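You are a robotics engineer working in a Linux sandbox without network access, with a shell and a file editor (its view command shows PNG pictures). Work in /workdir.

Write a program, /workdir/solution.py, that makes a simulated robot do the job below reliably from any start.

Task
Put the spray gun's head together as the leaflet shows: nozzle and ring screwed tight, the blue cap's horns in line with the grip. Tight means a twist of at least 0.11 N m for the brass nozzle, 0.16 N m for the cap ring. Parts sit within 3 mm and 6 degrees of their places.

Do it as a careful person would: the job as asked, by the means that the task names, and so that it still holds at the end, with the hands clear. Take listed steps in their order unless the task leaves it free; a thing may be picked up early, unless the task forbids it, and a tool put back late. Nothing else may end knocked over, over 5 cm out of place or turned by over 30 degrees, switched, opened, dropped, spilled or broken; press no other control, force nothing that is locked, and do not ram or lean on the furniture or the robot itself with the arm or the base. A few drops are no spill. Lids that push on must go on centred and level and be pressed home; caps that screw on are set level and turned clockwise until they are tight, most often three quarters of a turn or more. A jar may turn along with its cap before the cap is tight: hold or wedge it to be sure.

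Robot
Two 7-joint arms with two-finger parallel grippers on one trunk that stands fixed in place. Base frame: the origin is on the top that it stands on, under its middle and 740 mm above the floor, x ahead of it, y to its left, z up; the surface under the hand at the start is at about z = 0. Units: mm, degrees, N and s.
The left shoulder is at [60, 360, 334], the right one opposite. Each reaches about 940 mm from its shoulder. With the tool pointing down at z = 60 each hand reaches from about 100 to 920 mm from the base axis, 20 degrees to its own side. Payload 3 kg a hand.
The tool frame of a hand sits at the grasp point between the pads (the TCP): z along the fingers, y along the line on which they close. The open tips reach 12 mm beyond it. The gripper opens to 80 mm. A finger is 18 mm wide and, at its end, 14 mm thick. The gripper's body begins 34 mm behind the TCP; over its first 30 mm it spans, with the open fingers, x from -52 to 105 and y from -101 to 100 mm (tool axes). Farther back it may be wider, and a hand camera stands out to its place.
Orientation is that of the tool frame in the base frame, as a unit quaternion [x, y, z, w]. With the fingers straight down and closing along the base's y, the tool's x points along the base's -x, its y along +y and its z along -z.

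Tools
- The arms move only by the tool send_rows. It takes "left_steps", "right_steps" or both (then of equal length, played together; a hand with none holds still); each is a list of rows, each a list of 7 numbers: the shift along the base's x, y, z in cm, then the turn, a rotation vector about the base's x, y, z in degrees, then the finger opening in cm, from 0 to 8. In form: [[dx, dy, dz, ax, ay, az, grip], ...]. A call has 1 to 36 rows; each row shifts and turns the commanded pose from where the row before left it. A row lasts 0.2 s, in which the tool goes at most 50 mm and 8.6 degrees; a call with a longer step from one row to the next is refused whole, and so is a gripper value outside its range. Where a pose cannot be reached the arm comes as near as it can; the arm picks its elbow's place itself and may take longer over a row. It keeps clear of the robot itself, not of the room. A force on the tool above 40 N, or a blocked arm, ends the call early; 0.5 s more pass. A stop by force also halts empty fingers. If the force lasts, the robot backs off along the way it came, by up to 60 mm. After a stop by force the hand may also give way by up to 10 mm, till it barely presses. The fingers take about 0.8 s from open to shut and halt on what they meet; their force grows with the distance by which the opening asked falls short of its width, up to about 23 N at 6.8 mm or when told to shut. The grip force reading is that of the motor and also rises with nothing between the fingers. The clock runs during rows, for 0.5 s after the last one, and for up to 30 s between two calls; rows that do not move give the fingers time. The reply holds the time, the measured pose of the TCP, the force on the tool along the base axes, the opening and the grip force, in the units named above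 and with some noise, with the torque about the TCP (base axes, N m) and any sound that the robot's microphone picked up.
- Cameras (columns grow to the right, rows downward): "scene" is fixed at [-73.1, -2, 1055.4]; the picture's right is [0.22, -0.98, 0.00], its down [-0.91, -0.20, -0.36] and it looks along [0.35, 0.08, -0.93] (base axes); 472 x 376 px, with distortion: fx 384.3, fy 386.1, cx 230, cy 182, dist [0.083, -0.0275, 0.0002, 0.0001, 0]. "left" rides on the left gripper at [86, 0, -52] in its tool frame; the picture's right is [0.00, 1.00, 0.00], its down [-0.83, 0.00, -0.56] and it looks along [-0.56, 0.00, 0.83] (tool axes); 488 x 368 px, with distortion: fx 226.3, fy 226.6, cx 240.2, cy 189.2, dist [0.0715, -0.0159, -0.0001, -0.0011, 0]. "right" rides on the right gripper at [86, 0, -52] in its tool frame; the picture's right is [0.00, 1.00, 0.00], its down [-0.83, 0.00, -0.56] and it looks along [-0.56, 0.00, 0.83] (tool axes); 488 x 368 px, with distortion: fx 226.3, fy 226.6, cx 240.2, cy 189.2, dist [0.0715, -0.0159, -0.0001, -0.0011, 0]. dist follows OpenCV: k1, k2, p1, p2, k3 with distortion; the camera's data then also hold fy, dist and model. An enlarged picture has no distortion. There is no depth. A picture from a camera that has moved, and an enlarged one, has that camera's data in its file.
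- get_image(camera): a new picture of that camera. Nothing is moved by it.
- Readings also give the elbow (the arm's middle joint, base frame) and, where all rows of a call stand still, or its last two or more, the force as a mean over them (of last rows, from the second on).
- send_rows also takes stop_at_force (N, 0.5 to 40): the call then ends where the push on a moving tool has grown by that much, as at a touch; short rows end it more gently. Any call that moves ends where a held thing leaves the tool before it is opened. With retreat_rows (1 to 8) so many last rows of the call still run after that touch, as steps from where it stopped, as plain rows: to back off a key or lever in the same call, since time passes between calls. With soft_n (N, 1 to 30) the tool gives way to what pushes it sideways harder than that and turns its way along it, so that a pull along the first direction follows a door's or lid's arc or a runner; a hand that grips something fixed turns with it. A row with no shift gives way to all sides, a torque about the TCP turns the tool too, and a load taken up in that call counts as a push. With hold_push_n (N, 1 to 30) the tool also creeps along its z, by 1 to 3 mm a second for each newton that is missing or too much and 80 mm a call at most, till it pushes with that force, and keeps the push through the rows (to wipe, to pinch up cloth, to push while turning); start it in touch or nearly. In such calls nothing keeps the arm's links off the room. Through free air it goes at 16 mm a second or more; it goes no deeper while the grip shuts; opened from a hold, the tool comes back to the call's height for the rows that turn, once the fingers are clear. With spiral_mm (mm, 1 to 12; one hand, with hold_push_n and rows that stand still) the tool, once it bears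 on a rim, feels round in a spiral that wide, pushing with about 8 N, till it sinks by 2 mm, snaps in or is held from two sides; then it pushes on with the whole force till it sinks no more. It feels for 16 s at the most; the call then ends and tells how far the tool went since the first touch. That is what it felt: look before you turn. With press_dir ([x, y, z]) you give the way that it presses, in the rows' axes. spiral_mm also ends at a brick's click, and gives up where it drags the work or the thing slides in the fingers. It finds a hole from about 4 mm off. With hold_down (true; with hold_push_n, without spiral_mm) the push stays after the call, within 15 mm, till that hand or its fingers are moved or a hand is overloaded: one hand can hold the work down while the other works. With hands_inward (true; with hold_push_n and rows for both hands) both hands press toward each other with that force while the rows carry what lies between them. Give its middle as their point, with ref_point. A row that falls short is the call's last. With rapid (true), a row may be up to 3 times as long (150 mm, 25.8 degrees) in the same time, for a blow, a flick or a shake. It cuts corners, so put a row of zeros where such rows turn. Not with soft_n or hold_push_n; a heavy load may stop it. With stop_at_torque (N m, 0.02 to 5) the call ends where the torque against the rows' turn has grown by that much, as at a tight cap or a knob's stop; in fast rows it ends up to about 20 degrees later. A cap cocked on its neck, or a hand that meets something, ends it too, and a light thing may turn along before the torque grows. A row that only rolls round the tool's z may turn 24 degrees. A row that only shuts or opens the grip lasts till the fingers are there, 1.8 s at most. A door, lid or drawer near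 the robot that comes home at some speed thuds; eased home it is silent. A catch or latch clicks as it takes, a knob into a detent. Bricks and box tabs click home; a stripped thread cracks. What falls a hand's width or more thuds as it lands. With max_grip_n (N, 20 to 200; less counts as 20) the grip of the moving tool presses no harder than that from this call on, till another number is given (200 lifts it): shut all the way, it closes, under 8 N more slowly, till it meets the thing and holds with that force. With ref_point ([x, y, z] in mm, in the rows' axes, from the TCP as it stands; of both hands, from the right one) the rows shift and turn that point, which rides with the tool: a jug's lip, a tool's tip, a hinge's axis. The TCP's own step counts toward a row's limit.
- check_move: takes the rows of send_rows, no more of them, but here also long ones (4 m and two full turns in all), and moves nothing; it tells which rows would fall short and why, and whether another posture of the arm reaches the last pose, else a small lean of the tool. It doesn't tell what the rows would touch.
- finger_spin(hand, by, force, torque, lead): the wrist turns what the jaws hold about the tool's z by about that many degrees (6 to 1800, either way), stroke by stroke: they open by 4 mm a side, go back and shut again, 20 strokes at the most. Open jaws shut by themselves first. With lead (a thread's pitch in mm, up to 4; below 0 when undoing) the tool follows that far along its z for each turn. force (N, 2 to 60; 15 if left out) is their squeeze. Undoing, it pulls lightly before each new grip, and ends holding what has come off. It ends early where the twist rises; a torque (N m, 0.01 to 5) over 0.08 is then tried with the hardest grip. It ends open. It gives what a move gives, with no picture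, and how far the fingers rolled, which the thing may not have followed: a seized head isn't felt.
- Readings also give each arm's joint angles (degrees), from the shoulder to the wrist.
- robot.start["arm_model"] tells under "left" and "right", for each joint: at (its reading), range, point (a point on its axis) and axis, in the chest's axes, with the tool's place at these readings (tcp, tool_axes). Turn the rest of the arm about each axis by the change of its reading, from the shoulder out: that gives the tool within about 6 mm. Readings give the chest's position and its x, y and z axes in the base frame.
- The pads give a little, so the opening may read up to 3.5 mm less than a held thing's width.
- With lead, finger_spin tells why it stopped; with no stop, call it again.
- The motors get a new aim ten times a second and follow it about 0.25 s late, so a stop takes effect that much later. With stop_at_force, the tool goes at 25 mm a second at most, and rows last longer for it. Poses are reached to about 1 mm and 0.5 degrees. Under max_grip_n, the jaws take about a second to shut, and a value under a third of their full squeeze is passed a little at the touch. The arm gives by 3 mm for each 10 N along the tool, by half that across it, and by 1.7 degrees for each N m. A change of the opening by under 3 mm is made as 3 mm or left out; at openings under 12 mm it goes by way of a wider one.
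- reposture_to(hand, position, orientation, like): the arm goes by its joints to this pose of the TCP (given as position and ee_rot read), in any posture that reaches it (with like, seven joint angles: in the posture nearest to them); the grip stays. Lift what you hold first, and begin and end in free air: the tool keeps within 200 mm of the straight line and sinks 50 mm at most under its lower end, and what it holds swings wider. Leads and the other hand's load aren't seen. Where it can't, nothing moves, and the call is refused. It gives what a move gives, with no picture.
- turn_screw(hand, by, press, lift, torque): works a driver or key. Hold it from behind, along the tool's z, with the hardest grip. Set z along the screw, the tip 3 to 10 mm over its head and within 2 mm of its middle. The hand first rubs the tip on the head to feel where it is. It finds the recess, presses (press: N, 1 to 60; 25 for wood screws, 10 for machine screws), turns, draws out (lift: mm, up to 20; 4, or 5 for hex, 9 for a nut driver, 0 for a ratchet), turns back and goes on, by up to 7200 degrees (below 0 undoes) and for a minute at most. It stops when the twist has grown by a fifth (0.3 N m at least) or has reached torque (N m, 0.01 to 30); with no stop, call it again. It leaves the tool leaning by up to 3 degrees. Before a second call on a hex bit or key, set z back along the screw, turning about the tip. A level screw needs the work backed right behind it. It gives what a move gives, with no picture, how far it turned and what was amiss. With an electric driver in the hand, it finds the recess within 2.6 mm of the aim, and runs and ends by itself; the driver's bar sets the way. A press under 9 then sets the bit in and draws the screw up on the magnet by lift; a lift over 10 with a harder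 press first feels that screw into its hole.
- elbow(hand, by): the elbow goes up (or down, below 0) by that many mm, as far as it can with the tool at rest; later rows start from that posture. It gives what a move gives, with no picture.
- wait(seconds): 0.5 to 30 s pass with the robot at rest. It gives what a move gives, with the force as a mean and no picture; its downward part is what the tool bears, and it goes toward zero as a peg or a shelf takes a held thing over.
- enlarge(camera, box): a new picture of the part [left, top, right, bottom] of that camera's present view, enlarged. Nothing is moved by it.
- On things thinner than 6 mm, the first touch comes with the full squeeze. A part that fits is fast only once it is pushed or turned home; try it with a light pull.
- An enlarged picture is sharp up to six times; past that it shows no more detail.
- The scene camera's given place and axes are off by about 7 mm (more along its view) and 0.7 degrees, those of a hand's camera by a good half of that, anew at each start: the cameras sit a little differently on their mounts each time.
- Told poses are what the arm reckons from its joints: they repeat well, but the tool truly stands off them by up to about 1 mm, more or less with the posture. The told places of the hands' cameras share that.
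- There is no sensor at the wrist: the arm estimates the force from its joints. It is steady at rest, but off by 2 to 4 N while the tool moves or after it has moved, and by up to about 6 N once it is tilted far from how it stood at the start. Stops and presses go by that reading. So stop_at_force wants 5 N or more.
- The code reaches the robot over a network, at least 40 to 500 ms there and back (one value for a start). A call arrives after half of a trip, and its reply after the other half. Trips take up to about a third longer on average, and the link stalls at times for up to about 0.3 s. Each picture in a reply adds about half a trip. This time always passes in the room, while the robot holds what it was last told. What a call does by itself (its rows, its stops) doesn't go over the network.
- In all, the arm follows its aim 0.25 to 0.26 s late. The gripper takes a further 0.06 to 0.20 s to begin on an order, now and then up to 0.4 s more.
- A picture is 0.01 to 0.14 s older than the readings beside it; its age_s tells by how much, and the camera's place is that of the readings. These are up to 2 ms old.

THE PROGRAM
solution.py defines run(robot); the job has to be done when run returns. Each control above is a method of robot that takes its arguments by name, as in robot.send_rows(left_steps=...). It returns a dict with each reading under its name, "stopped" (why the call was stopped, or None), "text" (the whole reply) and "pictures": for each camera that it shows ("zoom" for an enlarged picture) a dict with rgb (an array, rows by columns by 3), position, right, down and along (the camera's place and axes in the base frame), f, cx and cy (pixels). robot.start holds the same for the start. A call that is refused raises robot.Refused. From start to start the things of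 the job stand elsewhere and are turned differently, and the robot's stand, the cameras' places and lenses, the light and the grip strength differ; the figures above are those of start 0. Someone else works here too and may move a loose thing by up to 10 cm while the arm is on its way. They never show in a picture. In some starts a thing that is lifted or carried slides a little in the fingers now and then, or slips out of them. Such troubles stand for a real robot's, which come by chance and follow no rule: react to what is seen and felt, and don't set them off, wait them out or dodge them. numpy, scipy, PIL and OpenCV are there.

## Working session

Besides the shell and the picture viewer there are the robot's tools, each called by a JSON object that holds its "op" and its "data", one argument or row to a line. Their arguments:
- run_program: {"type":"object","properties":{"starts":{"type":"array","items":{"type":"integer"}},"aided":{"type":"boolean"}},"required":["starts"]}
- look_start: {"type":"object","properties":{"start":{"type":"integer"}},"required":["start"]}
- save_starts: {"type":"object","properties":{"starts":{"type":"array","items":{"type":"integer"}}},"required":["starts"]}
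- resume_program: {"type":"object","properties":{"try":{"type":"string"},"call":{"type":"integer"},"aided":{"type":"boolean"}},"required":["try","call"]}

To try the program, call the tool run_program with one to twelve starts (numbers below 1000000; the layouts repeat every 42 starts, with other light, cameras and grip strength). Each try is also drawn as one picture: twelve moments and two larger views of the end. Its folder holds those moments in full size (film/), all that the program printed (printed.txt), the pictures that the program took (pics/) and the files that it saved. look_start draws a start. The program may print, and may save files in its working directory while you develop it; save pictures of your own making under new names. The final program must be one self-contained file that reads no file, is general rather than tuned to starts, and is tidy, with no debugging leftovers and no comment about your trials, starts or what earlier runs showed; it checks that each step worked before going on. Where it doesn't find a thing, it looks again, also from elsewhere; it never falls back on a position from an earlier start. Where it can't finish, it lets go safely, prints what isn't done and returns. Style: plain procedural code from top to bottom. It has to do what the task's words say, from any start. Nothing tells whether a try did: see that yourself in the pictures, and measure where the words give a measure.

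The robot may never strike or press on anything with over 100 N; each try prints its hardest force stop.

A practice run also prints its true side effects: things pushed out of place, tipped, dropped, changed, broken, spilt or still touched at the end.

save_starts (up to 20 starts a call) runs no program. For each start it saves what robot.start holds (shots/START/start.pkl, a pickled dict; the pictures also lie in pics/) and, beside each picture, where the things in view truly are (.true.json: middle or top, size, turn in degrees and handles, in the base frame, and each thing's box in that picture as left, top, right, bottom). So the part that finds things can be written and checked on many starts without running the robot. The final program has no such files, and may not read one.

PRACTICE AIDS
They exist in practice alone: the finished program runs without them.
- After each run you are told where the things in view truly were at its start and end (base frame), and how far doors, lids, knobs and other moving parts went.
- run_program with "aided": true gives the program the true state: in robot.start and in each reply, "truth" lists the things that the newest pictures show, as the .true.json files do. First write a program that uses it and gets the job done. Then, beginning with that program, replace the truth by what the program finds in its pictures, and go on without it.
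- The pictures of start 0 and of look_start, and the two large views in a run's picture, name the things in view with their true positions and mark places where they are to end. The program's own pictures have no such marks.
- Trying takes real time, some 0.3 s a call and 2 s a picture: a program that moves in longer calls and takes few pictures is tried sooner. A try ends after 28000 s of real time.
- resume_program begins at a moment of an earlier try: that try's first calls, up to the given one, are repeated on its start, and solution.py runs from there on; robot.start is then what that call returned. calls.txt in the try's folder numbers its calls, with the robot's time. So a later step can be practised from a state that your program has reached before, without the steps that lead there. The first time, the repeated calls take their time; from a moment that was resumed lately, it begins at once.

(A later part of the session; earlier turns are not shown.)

View /workdir/runs/041_start140/film.png

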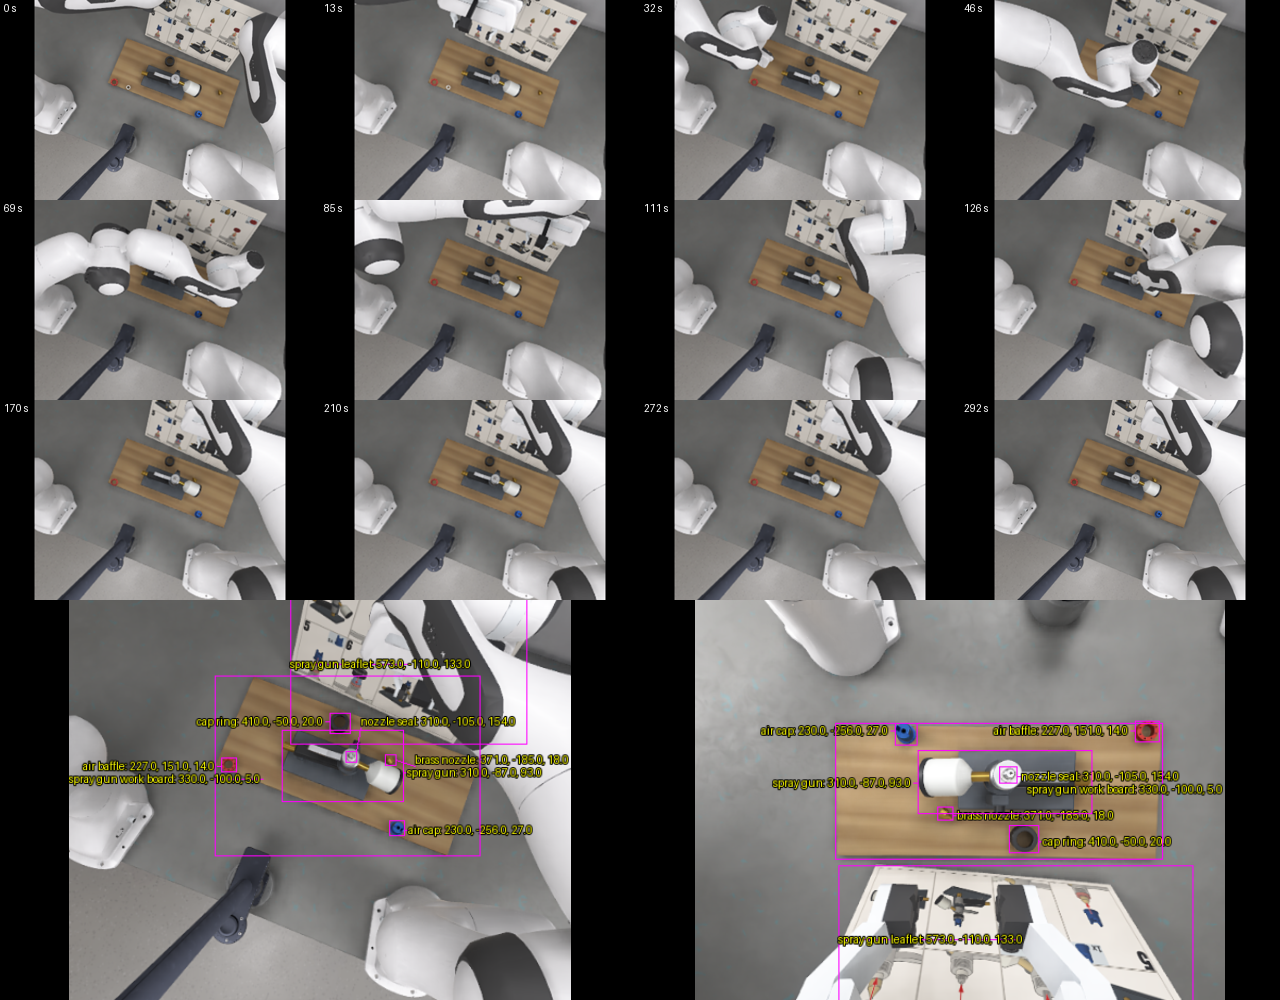

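{"op": "run_program", "data": {
  "starts": [144,145,147,149,151,152,153,154,155,156,157,158],
  "aided": true
}}

```text
start 144: the program ran to its end; ended at 641 s after 240 calls; force stops 0; side effects: none; picture: runs/042_start144/film.png
truly, at the start (base frame, mm): nozzle seal middle [219.0, 158.0, 14.0], turned -177.0 degrees; air baffle middle [234.0, 268.0, 14.0], turned -107.0 degrees; air cap middle [481.0, 123.0, 14.0], turned 77.0 degrees; brass nozzle middle [400.0, 101.0, 18.0], turned 166.0 degrees; cap ring middle [257.0, -265.0, 20.0], turned 13.0 degrees; spray gun leaflet middle [610.0, -43.0, 133.0], turned -87.0 degrees; spray gun middle [310.0, 13.0, 93.0], turned -90.0 degrees; spray gun work board middle [330.0, 0.0, 5.0], turned -90.0 degrees
truly, at the end (base frame, mm): air cap middle [310.0, -5.0, 176.0], turned 93.0 degrees; brass nozzle middle [310.0, -5.0, 170.0], turned -127.0 degrees; cap ring middle [310.0, -5.0, 154.0], turned 118.0 degrees

start 145: the program ran to its end; ended at 624 s after 226 calls; force stops 0; side effects: none; picture: runs/042_start145/film.png
truly, at the start (base frame, mm): nozzle seal middle [139.0, 44.0, 5.0], turned 74.0 degrees; air baffle middle [419.0, 3.0, 14.0], turned 94.0 degrees; air cap middle [417.0, 55.0, 27.0], turned 109.0 degrees; brass nozzle middle [167.0, 31.0, 9.0], turned -176.0 degrees; cap ring middle [334.0, -349.0, 16.0], turned 90.0 degrees; spray gun leaflet middle [600.0, -98.0, 133.0], turned -86.0 degrees
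truly, at the end (base frame, mm): air cap middle [309.0, -54.0, 176.0], turned 90.0 degrees; brass nozzle middle [309.0, -54.0, 170.0], turned -10.0 degrees; cap ring middle [309.0, -54.0, 154.0], turned 52.0 degrees

start 147: the program ran to its end; ended at 631 s after 259 calls; force stops 0; side effects: none; picture: runs/042_start147/film.png
truly, at the start (base frame, mm): nozzle seal middle [209.0, 330.0, 10.0], turned -164.0 degrees; air baffle middle [286.0, 393.0, 14.0], turned 7.0 degrees; air cap middle [196.0, -100.0, 18.0], turned -84.0 degrees; brass nozzle middle [199.0, -32.0, 9.0], turned 127.0 degrees; cap ring middle [379.0, -15.0, 20.0], turned -143.0 degrees; spray gun leaflet middle [595.0, 161.0, 133.0], turned -86.0 degrees
truly, at the end (base frame, mm): air baffle middle [310.0, 145.0, 154.0], turned 62.0 degrees; air cap middle [310.0, 144.0, 176.0], turned -93.0 degrees; brass nozzle middle [310.0, 145.0, 170.0], turned -131.0 degrees; cap ring middle [310.0, 145.0, 154.0], turned -141.0 degrees

start 149: the program ran to its end; ended at 565 s after 255 calls; force stops 0; side effects: none; picture: runs/042_start149/film.png
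truly, at the start (base frame, mm): nozzle seal middle [229.0, 202.0, 14.0], turned -112.0 degrees; air baffle middle [254.0, 286.0, 11.0], turned -66.0 degrees; air cap middle [397.0, -310.0, 18.0], turned -99.0 degrees; brass nozzle middle [206.0, 57.0, 9.0], turned 19.0 degrees; cap ring middle [418.0, 92.0, 20.0], turned -81.0 degrees; spray gun leaflet middle [620.0, 41.0, 133.0], turned -92.0 degrees; spray gun middle [310.0, 13.0, 93.0], turned -90.0 degrees
truly, at the end (base frame, mm): air cap middle [310.0, -5.0, 176.0], turned -90.0 degrees; cap ring middle [310.0, -5.0, 154.0], turned -42.0 degrees

start 151: the program ran to its end; ended at 525 s after 211 calls; force stops 0; side effects: none; picture: runs/042_start151/film.png
truly, at the start (base frame, mm): nozzle seal middle [216.0, 144.0, 14.0], turned -68.0 degrees; air baffle middle [209.0, 266.0, 11.0], turned -27.0 degrees; air cap middle [335.0, -176.0, 27.0], turned 99.0 degrees; brass nozzle middle [214.0, -84.0, 18.0], turned -102.0 degrees; cap ring middle [418.0, -55.0, 20.0], turned -165.0 degrees; spray gun leaflet middle [570.0, -29.0, 133.0], turned -89.0 degrees; spray gun middle [310.0, 13.0, 93.0], turned -90.0 degrees; spray gun work board middle [330.0, 0.0, 5.0], turned -90.0 degrees
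truly, at the end (base frame, mm): air cap middle [309.0, -5.0, 176.0], turned 89.0 degrees; brass nozzle middle [310.0, -5.0, 170.0], turned -147.0 degrees; cap ring middle [310.0, -5.0, 154.0], turned -179.0 degrees

start 152: the program ran to its end; ended at 490 s after 201 calls; force stops 0; side effects: none; picture: runs/042_start152/film.png
truly, at the start (base frame, mm): nozzle seal middle [226.0, 265.0, 14.0], turned -84.0 degrees; air baffle middle [376.0, 312.0, 14.0], turned 37.0 degrees; air cap middle [371.0, -80.0, 27.0], turned -144.0 degrees; brass nozzle middle [157.0, -193.0, 10.0], turned 142.0 degrees; cap ring middle [169.0, -40.0, 20.0], turned -21.0 degrees; spray gun leaflet middle [546.0, 6.0, 133.0], turned -93.0 degrees; spray gun middle [260.0, 63.0, 93.0], turned -90.0 degrees; spray gun work board middle [280.0, 50.0, 5.0], turned -90.0 degrees
truly, at the end (base frame, mm): air baffle middle [260.0, 45.0, 154.0], turned 37.0 degrees; air cap middle [260.0, 45.0, 176.0], turned -91.0 degrees; cap ring middle [260.0, 45.0, 154.0], turned -1.0 degrees

start 153: the program ran to its end; ended at 569 s after 217 calls; force stops 0; side effects: none; picture: runs/042_start153/film.png
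truly, at the start (base frame, mm): nozzle seal middle [284.0, 287.0, 14.0], turned -95.0 degrees; air baffle middle [418.0, 262.0, 14.0], turned 117.0 degrees; air cap middle [197.0, 118.0, 22.0], turned 104.0 degrees; brass nozzle middle [196.0, 187.0, 9.0], turned -44.0 degrees; cap ring middle [283.0, -156.0, 20.0], turned 36.0 degrees; spray gun leaflet middle [580.0, 51.0, 133.0], turned -93.0 degrees; spray gun middle [310.0, 113.0, 93.0], turned -90.0 degrees; spray gun work board middle [330.0, 100.0, 5.0], turned -90.0 degrees
truly, at the end (base frame, mm): nozzle seal middle [309.0, 96.0, 153.0], turned -165.0 degrees; air baffle middle [310.0, 95.0, 154.0], turned 147.0 degrees; air cap middle [310.0, 95.0, 176.0], turned 90.0 degrees; brass nozzle middle [310.0, 95.0, 170.0], turned -66.0 degrees; cap ring middle [310.0, 95.0, 154.0], turned 82.0 degrees

start 154: the program ran to its end; ended at 511 s after 218 calls; force stops 0; side effects: none; picture: runs/042_start154/film.png
truly, at the start (base frame, mm): nozzle seal middle [195.0, 143.0, 5.0], turned -70.0 degrees; air baffle middle [351.0, 324.0, 14.0], turned 113.0 degrees; air cap middle [405.0, 135.0, 27.0], turned 33.0 degrees; brass nozzle middle [203.0, 16.0, 9.0], turned 172.0 degrees; cap ring middle [399.0, -235.0, 19.0], turned 160.0 degrees; spray gun leaflet middle [580.0, 23.0, 133.0], turned -87.0 degrees; spray gun middle [310.0, 63.0, 93.0], turned -90.0 degrees; spray gun work board middle [330.0, 50.0, 5.0], turned -90.0 degrees
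truly, at the end (base frame, mm): air baffle middle [310.0, 44.0, 154.0], turned 42.0 degrees; air cap middle [310.0, 45.0, 176.0], turned -94.0 degrees; brass nozzle middle [310.0, 45.0, 170.0], turned -62.0 degrees; cap ring middle [310.0, 45.0, 154.0], turned -121.0 degrees

start 155: the program ran to its end; ended at 454 s after 215 calls; force stops 0; side effects: none; picture: runs/042_start155/film.png
truly, at the start (base frame, mm): nozzle seal middle [75.0, 189.0, 5.0], turned -156.0 degrees; air baffle middle [258.0, 231.0, 14.0], turned 0.0 degrees; air cap middle [383.0, 171.0, 27.0], turned -51.0 degrees; brass nozzle middle [164.0, -209.0, 18.0], turned -113.0 degrees; cap ring middle [292.0, -153.0, 20.0], turned 61.0 degrees; spray gun leaflet middle [539.0, 95.0, 133.0], turned -86.0 degrees
truly, at the end (base frame, mm): nozzle seal middle [112.0, 261.0, 5.0], turned -159.0 degrees; air baffle middle [258.0, 231.0, 14.0], turned 0.0 degrees; air cap middle [383.0, 171.0, 27.0], turned -51.0 degrees; brass nozzle middle [164.0, -209.0, 18.0], turned -113.0 degrees; cap ring middle [292.0, -153.0, 20.0], turned 61.0 degrees; spray gun middle [260.0, 63.0, 93.0], turned -90.0 degrees; spray gun leaflet middle [539.0, 95.0, 133.0], turned -86.0 degrees; spray gun work board middle [280.0, 50.0, 5.0], turned -90.0 degrees

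start 156: the program ran to its end; ended at 561 s after 231 calls; force stops 0; side effects: none; picture: runs/042_start156/film.png
truly, at the start (base frame, mm): nozzle seal middle [191.0, 217.0, 5.0], turned -21.0 degrees; air baffle middle [442.0, 241.0, 14.0], turned -155.0 degrees; air cap middle [262.0, -237.0, 27.0], turned -150.0 degrees; brass nozzle middle [202.0, -274.0, 9.0], turned -15.0 degrees; cap ring middle [331.0, -285.0, 18.0], turned -167.0 degrees; spray gun leaflet middle [606.0, -51.0, 133.0], turned -91.0 degrees; spray gun middle [310.0, 13.0, 93.0], turned -90.0 degrees; spray gun work board middle [330.0, 0.0, 5.0], turned -90.0 degrees
truly, at the end (base frame, mm): nozzle seal middle [310.0, -5.0, 153.0], turned 0.0 degrees; air baffle middle [310.0, -4.0, 154.0], turned -166.0 degrees; air cap middle [309.0, -5.0, 176.0], turned -91.0 degrees; brass nozzle middle [310.0, -5.0, 170.0], turned -109.0 degrees; cap ring middle [310.0, -5.0, 154.0], turned -79.0 degrees

start 157: the program ran to its end; ended at 575 s after 224 calls; force stops 0; side effects: none; picture: runs/042_start157/film.png
truly, at the start (base frame, mm): nozzle seal middle [159.0, 213.0, 10.0], turned 27.0 degrees; air baffle middle [155.0, 77.0, 10.0], turned -36.0 degrees; air cap middle [257.0, -208.0, 27.0], turned -25.0 degrees; brass nozzle middle [198.0, -148.0, 18.0], turned 35.0 degrees; cap ring middle [219.0, -274.0, 20.0], turned 116.0 degrees; spray gun leaflet middle [531.0, -11.0, 133.0], turned -85.0 degrees; spray gun middle [260.0, 13.0, 93.0], turned -90.0 degrees
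truly, at the end (base frame, mm): nozzle seal middle [260.0, -5.0, 153.0], turned 14.0 degrees; air baffle middle [260.0, -5.0, 154.0], turned -24.0 degrees; air cap middle [260.0, -5.0, 176.0], turned -93.0 degrees; brass nozzle middle [260.0, -5.0, 170.0], turned -152.0 degrees; cap ring middle [260.0, -5.0, 154.0], turned -121.0 degrees

start 158: the program ran to its end; ended at 512 s after 208 calls; force stops 0; side effects: none; picture: runs/042_start158/film.png
truly, at the start (base frame, mm): nozzle seal middle [228.0, 329.0, 14.0], turned -109.0 degrees; air baffle middle [209.0, 165.0, 11.0], turned 141.0 degrees; air cap middle [384.0, -134.0, 27.0], turned 175.0 degrees; brass nozzle middle [333.0, -93.0, 18.0], turned 24.0 degrees; cap ring middle [202.0, 14.0, 16.0], turned -134.0 degrees; spray gun leaflet middle [588.0, 39.0, 133.0], turned -95.0 degrees
truly, at the end (base frame, mm): nozzle seal middle [310.0, 95.0, 153.0], turned 173.0 degrees; air baffle middle [309.0, 95.0, 154.0], turned 14.0 degrees; air cap middle [310.0, 95.0, 176.0], turned 91.0 degrees; brass nozzle middle [310.0, 95.0, 170.0], turned 136.0 degrees; cap ring middle [310.0, 95.0, 154.0], turned 155.0 degrees
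```

```bash
cd /workdir && python3 sm.py 042
```

```text
144: seaR @ nozR* nozR s970 s132t s2t bafR capR* capR* [153 slip] <154 The cap: it has slipped out of the fingers> capR* capR @ h1.2 rinL s1072t s1t h2.0 OK
145: seaR @ nozR* nozR @ s1087t s90 s90 s90 bafL @ capL @ h7.9 h-0.4 rinL* rinL s930 s135t s1t h-0.5 OK
147: <11 The seal: no hand gets at it> seaR* seaR nozR* nozR* nozR s1060 s11t s78t bafL* bafL @ capL @ h-1.8 rinR s1050 s11t s1t h-0.7 OK
149: seaR @ nozR* nozR* nozR s1061t s22t bafR* bafR @ <153 The baffle: it sits askew in the fingers> bafR @ capL h0.3 rinL s1050 s11t s2t h2.3 OK
151: seaR @ nozR* nozR @ s1077t s90 s33t <104 The baffle: it is not where it was seen> bafR capL @ h0.6 rinL* rinL s1062t s1t h-1.8 OK
152: seaR @ nozL* nozL* nozL s1107t s2t bafR capR h-0.2 rinR s980 s87t s2t h-1.2 OK
153: seaR @ nozR^ nozR* nozL s970 s88t s59t bafR capR h0.8 rinL s970 s87t s2t h0.2 OK
154: <21 The seal: it is not where it was seen> seaR @ nozR^ nozR* nozR @ s1070 s12t s2t bafR capR h-1.0 rinR s1010 s42t s2t h-1.6 OK
155: <22 The seal: it is not where it was seen> <25 The seal: no hand gets at it> <49 The seal: no hand gets at it> <77 The seal: no hand gets at it> <103 The seal: no hand gets at it> <125 The seal: no hand gets at it> <146 The seal: no hand gets at it> <166 The seal: no hand gets at it> <187 The seal: no hand gets at it> <209 The seal: no hand gets at it> <209 Stopping: the seal could not be put on. Not done: seal, nozzle, baffle, cap, ring.>
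156: seaR @ nozL^ nozL* (90 NOROUTE) nozL @ s970 s133t s2t bafR @ capL @ h-0.8 rinL s1047t s0t h-1.6 OK
157: seaR* seaR @ nozL^ nozL* nozL @ s1084t s2t bafR @ capL @ h-1.2 rinL s1046t s2t h-2.8 OK
158: <21 The seal: it is not where it was seen> seaR @ nozL* nozL s1085t s2t bafR capR @ h-1.9 h-0.5 rinR s1042t s2t h-0.6 OK
```

```bash
cd /workdir && ls && wc -l src/*.py && cat mk.sh && cat devhead.py && cat e0.py
```

```text
__pycache__
a.txt
am.py
b.txt
bad1.pkl
bad2.pkl
base0.py
blob.py
cont.py
devhead.py
dv.py
e.py
e0.py
e1.py
e10.py
e11.py
e12.py
e13.py
e14.py
e15.py
e2.py
e3.py
e4.py
e5.py
e6.py
e7.py
e8.py
e9.py
ed.py
ex0.py
heldA.pkl
heldB.pkl
lg.sh
lib.py
mc.py
mc1.txt
mc2.py
mcA.txt
mcB.txt
mk.sh
mont.py
mount0.pkl
p1.py
p2.py
p3.py
p4.py
pads.pkl
pics
probe.png
probeS.pkl
rec.pkl
res.pkl
rs.sh
runs
shots
sm.py
snap.py
solution.py
src
src_029
src_034
src_035
src_037
src_038
src_041
src_old1
start0
t1.py
t10.py
t11.py
t12.py
t13.py
t14.py
t15.py
t16.py
t17.py
t18.py
t19.py
t2.py
t20.py
t21.py
t22.py
t23.py
t24.py
t25.py
t26.py
t27.py
t28.py
t29.py
t3.py
t30.py
t31.py
t32.py
t33.py
t34.py
t35.py
t36.py
t37.py
t38.py
t39.py
t4.py
t40.py
t41.py
t42.py
t43.py
t44.py
t45.py
t5.py
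t6.py
t7.py
t8.py
t9.py
tab.py
tr.py
v.png
v1.py
v10.py
v11.py
v12.py
v13.py
v14.py
v15.py
v16.py
v17.py
v18.py
v19.py
v2.py
v20.py
v21.py
v22.py
v23.py
v3.py
v4.py
v5.py
v6.py
v7.py
v8.py
v9.py
    83 src/a_head.py
   335 src/b_arm.py
   288 src/c_fit.py
   289 src/d_move.py
   435 src/e_look.py
   289 src/f_plan.py
   444 src/g_job.py
  2163 total
#!/bin/bash
# usage: mk.sh experiment.py  -> dev solution
cd /workdir; cat src/[a-y]_*.py > solution.py; echo "VERBOSE=${2:-True}" >> solution.py; cat $1 >> solution.py; cat devhead.py >> solution.py; python3 -m py_compile solution.py

import pickle as _pk, time as _tm, traceback as _tb
np.set_printoptions(suppress=True,linewidth=220,precision=1)
class Spy:
    """logs calls and pictures"""
    def __init__(s,robot,verbose=True):
        s._r=robot; s.h="right"; s.start=robot.start; s.Refused=robot.Refused; s.log=[]; s.n=0; s.last=robot.start; s.tag=''; s.verbose=verbose; s.w=None; s.t0=_tm.time(); s.truth=None; s.snaps={}
    def __getattr__(s,name):
        f=getattr(s._r,name)
        def call(**kw):
            try: r=f(**kw)
            except s.Refused as e:
                print(f'  [{s.n}] REFUSED',name,str(e)[:300]); raise
            s.n+=1
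            if r.get('truth'): s.truth={t['name']:t for t in r['truth']}
            if r.get('pictures'):
                for c,p in r['pictures'].items():
                    w=s.w
                    s.log.append(dict(n=s.n,tag=s.tag,camera=kw.get('camera'),pic=p,state={k:v for k,v in s.last.items() if k not in('pictures','text','truth')},truth=r.get('truth'),
                        mount=w and dict(w.mount),told_mount=w and dict(w.told_mount),gun=w and w.gun,board=w and w.board,leaflet=w and w.leaflet,parts=w and dict(w.parts),seated=w and dict(w.seated),held=w and dict(w.held),stack=w and (w.stack_top,w.stack_radius),by=_tb.extract_stack()[-4].name))
            elif 't' in r:
                s.last=r
                h=kw.get('hand') or ('left' if 'left_steps' in kw else 'right' if 'right_steps' in kw else getattr(s,'h','right')); s.h=h
                ex=[l for l in r['text'].split('\n') if not l.startswith(('t:','left_','right_','chest','left joints','right joints','head pan'))]
                if s.verbose or ex or r['stopped']:
                    o={k:v for k,v in kw.items() if k not in('left_steps','right_steps','hand','position','orientation','like')}
                    dq=f" dq{np.abs(np.array(r[h+'_joint angles'])-kw['like']).max():.0f}" if 'like' in kw else ''
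                    print(f"  [{s.n}] {r['t']} {name[:6]} {h[0]} {o or ''} p{r[h+'_position']} F{r[h+'_contact_force']} T{r[h+'_wrist_torque']} w{r[h+'_width']}/{r[h+'_finger_force']} q{np.round(r[h+'_joint angles']).astype(int).tolist()}{dq}",r['stopped'] or '',ex or '')
            return r
        return call
    def snap(s,w):
        d={k:v for k,v in vars(w).items() if k not in('robot','reading','lens')}; d['reading']={k:v for k,v in w.reading.items() if k not in('pictures','truth','arm_model')}
        d['lens']={c:{**{k:v for k,v in p.items() if k!='rgb'},'size':p['rgb'].shape} for c,p in w.lens.items()}
        s.snaps[s.n]=_pk.dumps(d); print('SNAP',s.n,s.last['t'])
    def restore(s,blob,n):
        import base64,zlib
        w=SimpleNamespace(robot=s,**_pk.loads(zlib.decompress(base64.b64decode(blob)))); s.w=w; s.n=n
        for p in w.lens.values(): p['rgb']=np.zeros(p['size'],np.uint8)
        act(w,'wait',seconds=.5)
        return w
    def save(s):
        _pk.dump(dict(start=s.start,log=s.log,snaps=s.snaps),open('log.pkl','wb')); print('calls',s.n,'pics',len(s.log),'real',round(_tm.time()-s.t0),'cpu',round(_tm.process_time()))
    def tr(s,*names):
        for n,t in (s.truth or {}).items():
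            if any(k in n for k in names): print('     TRUTH',n,t['centre'],'yaw',t['yaw'],'tilt',t['tilt'],t['foot_top_z'])
def run(robot):
    import sys
    spy=Spy(robot,True); out=sys.stdout
    if not VERBOSE: sys.stdout=open('dbg.txt','w',buffering=1)
    try: job(spy)
    except Exception:
        _tb.print_exc(file=sys.stdout); print(_tb.format_exc().split('\n')[-2][:200],file=out)
    finally: spy.save(); sys.stdout=out
```

```bash
cd /workdir && cat src/a_head.py src/b_arm.py
```

```text
"""Assemble the spray gun's head: seal, nozzle, baffle, air cap, cap ring.

Lengths are in mm, angles in degrees. A pose is a pair (position, rotation matrix)
in the base frame. A part's own frame has its origin in the middle of its lower
face and z along its axis.
"""
import itertools
from types import SimpleNamespace

import cv2
import numpy as np
from scipy.sparse.csgraph import dijkstra
from scipy.spatial import ConvexHull
from scipy.spatial.transform import Rotation

HANDS = ("left", "right")
ORDER = ("seal", "nozzle", "baffle", "cap", "ring")
# How high a part's lower face is over the head's face: once it is set on, and once it is home.
SET_ON = {"seal": 0.0, "nozzle": 12.0, "baffle": 0.0, "cap": 9.0, "ring": -1.0}
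HOME = {"seal": 0.0, "nozzle": 9.0, "baffle": 0.0, "cap": 9.0, "ring": -5.4}
# The height of a part's lower face at which it meets its tightest place on the way down.
ENTRY = {"seal": 16.0, "nozzle": 16.0, "baffle": 20.0, "cap": 20.0, "ring": 15.0}
# How far each may sit off its place on the head, sideways and in height.
PLAY = {"head": (0.01, 0.01, 0.01), "seal": (0.15, 0.15, 0.2), "nozzle": (0.1, 0.1, 0.3), "baffle": (0.4, 0.4, 0.2),
        "cap": (0.5, 0.5, 0.2), "ring": (0.2, 0.2, 0.4)}
# The tilts of a part's axis at which it lies still on a level surface.
RESTING_TILTS = {"seal": (0, 90), "nozzle": (0, 90, 120), "baffle": (0, 90), "cap": (0, 96), "ring": (0, 90, 180)}
REVERSIBLE = ("seal", "baffle")
EX, EY, EZ = np.eye(3)
DOWN = np.diag([-1.0, 1.0, -1.0])


class Trouble(Exception):
    """The job cannot go on; the text says why."""


class Setback(Exception):
    """A step did not work out and is to be begun again; the text says which."""


# ---------------------------------------------------------------- geometry

def unit(v):
    v = np.asarray(v, float)
    return v / np.maximum(np.linalg.norm(v, axis=-1, keepdims=True), 1e-9)


def turn(rotvec):
    return Rotation.from_rotvec(rotvec, degrees=True).as_matrix()


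def rotvec(matrix):
    return Rotation.from_matrix(matrix).as_rotvec(degrees=True)


def angle(a, b):
    return np.degrees(np.arccos(np.clip(np.sum(unit(a) * unit(b), -1), -1, 1)))


def swing(a, b):
    """The shortest rotation that takes direction a to direction b."""
    normal = np.cross(a, b)
    if np.linalg.norm(normal) < 1e-6:
        normal = np.cross(a, [0.6, 0.48, 0.64])
    return turn(unit(normal) * angle(a, b))


def compose(a, b):
    return a[0] + a[1] @ b[0], a[1] @ b[1]


def inverse(a):
    return -a[1].T @ a[0], a[1].T


def shifted(pose, shift):
    return pose[0] + shift, pose[1]


def leaning(yaw, lean):
    """Fingers down, turned by yaw; a positive lean lowers the camera's side."""
    return turn(EZ * yaw) @ DOWN @ turn(-EY * lean)


# ---------------------------------------------------------------- arm and room model

def box_balls(low, high, radius):
    """Balls (x, y, z, radius) that line the inside of a box."""
    low, high = np.minimum(low, high) + radius, np.maximum(low, high) - radius
    counts = np.ceil((high - low) / (1.8 * radius)).astype(int) + 1
    return np.array([[*(low + (high - low) * np.array(i) / np.maximum(counts - 1, 1)), radius]
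                     for i in itertools.product(*map(range, counts))
                     if any(k in (0, n - 1) for k, n in zip(i, counts))])


def line_balls(a, b, radius):
    count = int(np.linalg.norm(np.subtract(b, a)) / radius) + 2
    return np.c_[np.linspace(a, b, count), np.full(count, radius)]


HAND_BALLS = np.vstack([
    box_balls((-32, -102, -100), (32, 102, -35), 13), box_balls((-53, -17, -85), (-30, 17, -41), 9),
    [[94, 0, -64, 23], [0, 75, -125, 32], [0, -75, -125, 32]], line_balls((35, 0, -95), (80, 0, -72), 12),
    line_balls((0, 0, -130), (0, 0, -170), 47)])
# The room round the hand that the robot keeps free of its own feet.
GUARD_BALLS = np.array([(x, side * y, z, radius) for side in (1, -1) for x, y, z, radius in (
    (0, 81, -51, 47), (0, 25, -65, 50), (-11, 83, -111, 40), (100, 7, -63, 33), (0, 0, -140, 65), (-55, 16, -44, 21))], float)
PAD_BALLS = box_balls((-9, 0, -5), (9, 14, 12), 3.5)
SHANK_BALLS = np.vstack([box_balls((-10.5, 12, -37), (10.5, 28, -18), 7), box_balls((-9.5, 8, -20), (9.5, 21, -4), 6)])


def finger_balls(width):
    one = np.vstack([PAD_BALLS, SHANK_BALLS]) + [0, width / 2, 0, 0]
    return np.vstack([one, one * [1, -1, 1, 1]])


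def place_balls(balls, position, rotation):
    """Balls carried by one pose or by a stack of poses."""
    centres = balls[:, :3] @ np.swapaxes(rotation, -1, -2) + np.asarray(position)[..., None, :]
    return np.concatenate([centres, np.broadcast_to(balls[:, 3:], centres.shape[:-1] + (1,))], -1)


def make_arm(start, hand):
    """The arm's joints, and balls that cover its links, at the readings of the start.

    blocked collects the postures at which the arm has met something.
    """
    told = start["arm_model"][hand]
    chest, axes = np.array(start["chest position"]), np.array(start["chest axes"]).T
    point = np.array(told["point"]) @ axes.T + chest
    axis = unit(np.array(told["axis"]) @ axes.T)
    tool = np.array(told["tcp"]) @ axes.T + chest, Rotation.from_matrix(axes @ np.array(told["tool_axes"]).T).as_matrix()
    shoulder, elbow, wrist = point[1], point[3], point[4]
    along = axis[4] * np.sign(axis[4] @ (wrist - elbow))
    aside = -np.sign(shoulder[1]) * axis[5]
    links = {
        1: np.vstack([line_balls(shoulder - 65 * axis[1], shoulder + 65 * axis[1], 62),
                      line_balls(shoulder, point[2] - 60 * unit(point[2] - shoulder), 62)]),
        2: line_balls(elbow - 55 * axis[3], elbow + 55 * axis[3], 58),
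        4: np.vstack([line_balls(wrist - 350 * along, wrist - 210 * along, 58),
                      line_balls(wrist - 190 * along + 65 * aside, wrist + 85 * aside, 42),
                      line_balls(wrist, wrist + 45 * aside, 55)]),
        5: line_balls(tool[0] - 190 * tool[1][:, 2], tool[0] - 245 * tool[1][:, 2], 48)}
    return SimpleNamespace(at=np.array(told["at"]), range=np.array(told["range"]), point=point, axis=axis,
                           tool=tool, links=links, foot=shoulder * [1, 1, 0], blocked=[])


def joint_motions(arm, joints):
    """How each link is displaced at these joint angles (a stack of them)."""
    position, rotation = np.zeros((len(joints), 3)), np.tile(np.eye(3), (len(joints), 1, 1))
    motions = []
    for j in range(7):
        step = turn((joints[:, j, None] - arm.at[j]) * arm.axis[j])
        position = position + np.einsum("nij,nj->ni", rotation, arm.point[j] - step @ arm.point[j])
        rotation = rotation @ step
        motions.append((position, rotation))
    return motions


def tool_poses(arm, motions):
    position, rotation = motions[6]
    return position + rotation @ arm.tool[0], rotation @ arm.tool[1]


def solve_joints(arm, positions, rotations, joints, rounds=40, centring=0.25):
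    """Damped least squares from the given joints; also tells which poses were reached."""
    joints = np.array(joints, float)
    low, high = arm.range.T + [[3], [-3]]
    for k in range(rounds + 1):
        motions = joint_motions(arm, joints)
        position, rotation = tool_poses(arm, motions)
        error = np.c_[(positions - position) / 300, np.radians(rotvec(rotations @ rotation.transpose(0, 2, 1)))]
        if k == rounds:
            return joints, np.linalg.norm(error, axis=1) < 0.005
        axes = np.stack([m[1] @ a for m, a in zip(motions, arm.axis)], 1)
        points = np.stack([m[0] + m[1] @ p for m, p in zip(motions, arm.point)], 1)
        jacobian_t = np.concatenate([np.cross(axes, position[:, None] - points) / 300, axes], 2)
        jacobian = jacobian_t.transpose(0, 2, 1)
        away = np.clip(1 - (joints - low) / 35, 0, 1) ** 2 - np.clip(1 - (high - joints) / 35, 0, 1) ** 2
        bias = away * (centring if k < rounds - 6 else 0.0)
        wanted = error - np.einsum("nij,nj->ni", jacobian, bias)
        step = bias + (jacobian_t @ np.linalg.solve(jacobian @ jacobian_t + 0.002 * np.eye(6), wanted[..., None]))[..., 0]
        step *= np.minimum(1, 0.5 / np.maximum(np.abs(step).max(1, keepdims=True), 1e-9))
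        joints = np.clip(joints + np.degrees(step), low, high)


def link_balls(arm, motions):
    return np.concatenate([place_balls(balls, *motions[j]) for j, balls in arm.links.items()], 1)


def box_distance(points, low, high):
    over = np.maximum(np.subtract(low, points), points - high)
    return np.linalg.norm(np.maximum(over, 0), axis=-1) + np.minimum(over.max(-1), 0)


def rod_distance(points, a, b, radius):
    """Distance to a flat-ended cylinder from a to b."""
    length = np.linalg.norm(np.subtract(b, a))
    axis = np.subtract(b, a) / length
    offset = points - a
    along = offset @ axis
    radial = np.sqrt(np.maximum(np.sum(offset ** 2, -1) - along ** 2, 0)) - radius
    axial = np.abs(along - length / 2) - length / 2
    return np.hypot(np.maximum(radial, 0), np.maximum(axial, 0)) + np.minimum(np.maximum(radial, axial), 0)


def solids_distance(points, solids):
    """Distance to the nearest of some boxes (low, high) and cylinders (a, b, radius)."""
    return np.min([(box_distance if len(s) == 2 else rod_distance)(points, *s) for s in solids], 0)


def local(points, pose):
    return (points - pose[0]) @ pose[1]


# The gun's frame: origin in the middle of the head's face, y toward the grip.
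HEAD_HEIGHT = 149.0
GUN_SOLIDS = [((0, 0, -130), (0, 0, 0), 19), ((0, 0, -70), (0, 0, -48), 27), ((-9, 15, -62), (9, 107, -26)),
              ((0, 0, -82), (0, 162, -118), 19), ((0, -15, -28), (0, -46, -38), 9), ((0, -44, -37), (0, -62, -42), 22),
              ((0, -60, -41), (0, -114, -58), 30), ((15, -14, -130), (58, 14, -44))]
PLATE = (-50, -60, -HEAD_HEIGHT), (50, 140, -130)
MAST_SOLIDS = [((0, 0, 0), (0, 0, 50), 51), ((-75, -28, 45), (68, 28, 100)), ((-12, 0, 60), (-95, 0, 1000), 20)]
BOARD_SIZE = np.array([230.0, 560.0, 9.0])
# The leaflet's frame: origin in the middle of its lower edge, z up its face, x into it.
LEAFLET_SIZE = np.array([420.0, 297.0])
LEAFLET_LEAN = 27.0
WALL_BEYOND_BOARD = 415.0
OFF_THE_TABLE = [((-1500, -1500, -5), (-375, 1500, 0)), ((WALL_BEYOND_BOARD, -1500, 0), (1500, 1500, 10))]
# The studio lamp that hangs over the table's right end: its near lower corner in the board's frame, and its box.
LAMP_CORNER = np.array([-25.0, -850, 400]), turn(EZ * -36) @ turn(EY * -10)
LAMP_BOX = (0, -850, 0), (380, 0, 900)


def foot_solids(arm):
    return [(arm.foot, arm.foot + 300 * EZ, 60), (arm.foot, arm.foot + 40 * EZ, 70),
            (arm.foot + [-155, -98, 0], arm.foot + [30, 98, 18]), (arm.foot + [-155, -70, 0], arm.foot + [10, 70, 95])]


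def beside_board(w, points):
    """How far the points lie outside the board's outline; below zero within it."""
    return (np.abs(local(points, w.board)[..., :2]) - BOARD_SIZE[:2] / 2).max(-1)


def ground_level(w, points, margin):
    """The height of the table, the board or the stand's plate under the points, each taken wider by the margin."""
    on_plate = box_distance(local(points, w.gun)[..., :2], PLATE[0][:2], PLATE[1][:2]) < margin
    return np.where(on_plate, HEAD_HEIGHT + PLATE[1][2], np.where(beside_board(w, points) < margin, BOARD_SIZE[2], 0))


def ground_gap(w, balls):
    """Least distance of the balls from the table, the work board and the stand's plate."""
    points = balls[..., :3]
    gap = points[..., 2]
    if w.gun is not None:
        gap = np.min([gap, box_distance(local(points, w.board), -BOARD_SIZE / 2, BOARD_SIZE / 2),
                      box_distance(local(points, w.gun), *PLATE)], 0)
    return (gap - balls[..., 3]).min(-1)


def gun_gap(w, balls):
    if w.gun is None:
        return (balls[..., 2] - balls[..., 3]).min(-1) - 200
    stack = ((0, 0, 0), (0, 0, w.stack_top), w.stack_radius)
    return (solids_distance(local(balls[..., :3], w.gun), GUN_SOLIDS + [stack]) - balls[..., 3]).min(-1)


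def room_gap(w, balls):
    """Least distance of the balls from the mast, the lamp, the leaflet and the wall behind it."""
    points = balls[..., :3]
    gaps = [solids_distance(points, MAST_SOLIDS), points[..., 0] + 330]
    if w.gun is None:
        gaps += [box_distance(points, (100, -2000, 380), (900, -660, 2000)), 650 - points[..., 0]]
    else:
        gaps += [box_distance(local(points - w.board[0], LAMP_CORNER), *LAMP_BOX) - 20,
                 w.board[0][0] + WALL_BEYOND_BOARD - points[..., 0]]
    if w.leaflet is None:
        gaps.append(box_distance(points, (380, -900, 0), (900, 900, 275)))
    else:
        half, height = LEAFLET_SIZE[0] / 2 + 10, LEAFLET_SIZE[1] + 8
        gaps.append(box_distance(local(points, w.leaflet), (-3, -half, -150), (200, half, height)))
    return (np.min(gaps, 0) - balls[..., 3]).min(-1)


def balls_gap(a, b):
    apart = np.sum(a[..., :3] ** 2, -1)[..., None] + np.sum(b[..., :3] ** 2, -1)[..., None, :] \
        - 2 * a[..., :3] @ np.swapaxes(b[..., :3], -1, -2)
    return (np.sqrt(np.maximum(apart, 0)) - a[..., 3:] - b[..., None, :, 3]).min((-1, -2))


def joints_of(w, hand):
    return np.array(w.reading[hand + "_joint angles"])


def other(hand):
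    return HANDS[1 - HANDS.index(hand)]


def own_slack(w, hand, joints, extra=None):
    """By how much postures clear the room, and by how much the robot's feet and shoulder, beyond the margins kept.

    The balls in extra (fingers, a held part) ride on the tool and are to travel freely.
    """
    arm = w.arms[hand]
    motions = joint_motions(arm, joints)
    tool = tool_poses(arm, motions)
    links, body = link_balls(arm, motions), place_balls(HAND_BALLS, *tool)
    room = [ground_gap(w, links) - 20, gun_gap(w, links) - 15, room_gap(w, links) - 12, room_gap(w, body) - 8]
    room += [np.abs(joints - blocked)[:, :4].max(1) - 15 for blocked in arm.blocked]
    if extra is not None:
        body = np.concatenate([body, place_balls(extra, *tool)], 1)
        room += [ground_gap(w, body) - 45, gun_gap(w, body) - 14, room_gap(w, body) - 14]
    front = np.concatenate([links[:, -len(arm.links[5]) - 3:], body], 1)
    guard, own = place_balls(GUARD_BALLS, *tool), [balls_gap(front, links[:, :len(arm.links[1])]) - 28]
    for each in w.arms.values():
        own += [(solids_distance(front[..., :3], foot_solids(each)) - front[..., 3]).min(-1) - 33,
                (rod_distance(guard[..., :3], each.foot, each.foot + 140 * EZ, 80) - guard[..., 3]).min(-1) - 9]
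    return np.min(room, 0), np.min(own, 0)


def partner_slack(w, hand, joints, partner_joints):
    """By how much postures clear the other arm, beyond the margins that the robot keeps."""
    balls = [np.concatenate([link_balls(arm, motions), place_balls(HAND_BALLS[::3], *tool_poses(arm, motions))], 1)
             for arm, stack in ((w.arms[hand], joints), (w.arms[other(hand)], partner_joints[None]))
             for motions in [joint_motions(arm, stack)]]
    balls[1][0, :len(w.arms[hand].links[1]), 3] += 15
    return balls_gap(balls[0], balls[1][0]) - 45


def posture_slack(w, hand, joints, extra, ease):
    """The least slack of each posture; the margins toward the robot itself are eased by this much."""
    room, own = own_slack(w, hand, joints, extra)
    return np.minimum(room, np.minimum(own, partner_slack(w, hand, joints, joints_of(w, other(hand)))) + ease)


def limit_margin(arm, joints):
    return np.minimum(joints - arm.range[:, 0], arm.range[:, 1] - joints)


REST_POSTURES = np.array([[-40.0, -45, 0, 140, 0, 85, -40], [-100, -20, 0, 135, 0, 65, -40], [-5, -40, 0, 125, 0, 95, -40]])


def postures(w, hand, poses):
    """Several tries at joint angles for each pose: joints, the pose's index, a cost."""
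    arm = w.arms[hand]
    inward = -np.sign(arm.foot[1])
    seeds, owners = [], []
    for index, (position, rotation) in enumerate(poses):
        wrist = position - 207 * rotation[:, 2] - arm.foot
        heading = inward * np.degrees(np.arctan2(wrist[1], wrist[0]))
        for swivel, roll in itertools.product((-55, 0, 55), (-130, 30)):
            seeds.append([heading - swivel, 10 if np.hypot(*wrist[:2]) > 450 else -20, swivel, 125, 0, 60, roll])
            owners.append(index)
    owners = np.array(owners)
    positions, rotations = np.array([p[0] for p in poses]), np.array([p[1] for p in poses])
    joints, reached = solve_joints(arm, positions[owners], rotations[owners], seeds)
    reached &= joints[:, 3] > 48
    joints, owners = joints[reached], owners[reached]
    tight = np.clip(1 - limit_margin(arm, joints) / 30, 0, 1) ** 2
    straight = np.clip(1 - joints[:, 5] / 25, 0, 2) + np.clip((72 - joints[:, 3]) / 20, 0, 2) ** 2
    return joints, owners, 10 * tight.sum(1) + 8 * straight + np.abs(joints[:, [2, 4]]).sum(1) / 60


def way_is_free(w, hand, a, b, extra, ease):
    """Whether the straight way between two postures keeps the margins; it is tried in long steps first."""
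    for step in (25, 2.5):
        count = int(np.abs(b - a).max() / step) + 2
        slack = posture_slack(w, hand, np.linspace(a, b, count), extra, ease)
        # An end that lies inside the margins may be left, as long as the way only gets freer from there.
        way = np.abs(b - a).max() * np.linspace(0, 1, count)
        if np.any(slack < np.minimum(0, np.minimum(slack[0] - 2 + 0.3 * way, slack[-1] - 2 + 0.3 * way[::-1]))):
            return False
    return True


def drop_risk(w, hand, joints):
    """What it costs to carry a part high or far off the board, from where it might fall out of reach."""
    places = tool_poses(w.arms[hand], joint_motions(w.arms[hand], joints))[0]
    return np.maximum(places[:, 2] - 110, 0) / 60 + np.maximum(beside_board(w, places) - 50, 0) / 50


def joint_route(w, hand, goal, extra, ease):
    """Postures that lead from the present one to the goal, straight between them; None if there are none."""
    arm, start = w.arms[hand], joints_of(w, hand)
    if way_is_free(w, hand, start, goal, extra, ease):
        return [goal]
    nodes, line = [start, goal], np.linspace(start, goal, 5)
    position, rotation = tool_poses(arm, joint_motions(arm, line))
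    detours = [(0, 0, height) for height in (0, 130, 180, 260, 340, 420)] + [(x, y, 0) for x, y in grid([-70, 70], [-70, 70])]
    for *aside, height in detours:
        raised = np.c_[position[:, :2] + aside, np.maximum(position[:, 2] + 40, height)]
        joints, reached = solve_joints(arm, raised, rotation, line, 15)
        nodes += list(joints[reached])
    for folded in ([-55, 0, 148, 0, 85], [-20, 0, 115, 0, 85]):
        ends = [np.r_[end[0] + 0.7 * end[2], folded, end[6]] for end in (start, goal)]
        nodes += list(np.linspace(*ends, 6))
    spread = np.random.default_rng(0).normal(size=(80, 7)) * [25, 15, 20, 15, 20, 20, 20]
    scattered = np.vstack([np.linspace(*ends, 40), np.linspace(start, goal, 40)]) + spread
    nodes = np.vstack([nodes, np.clip(scattered, *(arm.range.T + [[8], [-8]]))])
    nodes = nodes[np.r_[True, True, posture_slack(w, hand, nodes[2:], extra, ease) > 0]]
    risk = 20 * drop_risk(w, hand, nodes) if hand in w.held else np.zeros(len(nodes))
    length = np.linalg.norm((nodes[:, None] - nodes) * [1, 1, 1, 1, 0.5, 0.5, 0.2], axis=2) + 15 + risk + risk[:, None]
    checked = set()
    for _ in range(800):
        total, before = dijkstra(np.where(np.isfinite(length), length, 0), indices=1, return_predecessors=True)
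        if not np.isfinite(total[0]):
            break
        route = [0]
        while route[-1] != 1:
            route.append(before[route[-1]])
        for leg in zip(route, route[1:]):
            if leg not in checked and not way_is_free(w, hand, nodes[leg[0]], nodes[leg[1]], extra, ease):
                length[leg] = length[leg[::-1]] = np.inf
                break
            checked.add(leg)
        else:
            return list(nodes[route[1:]])
    return None
```

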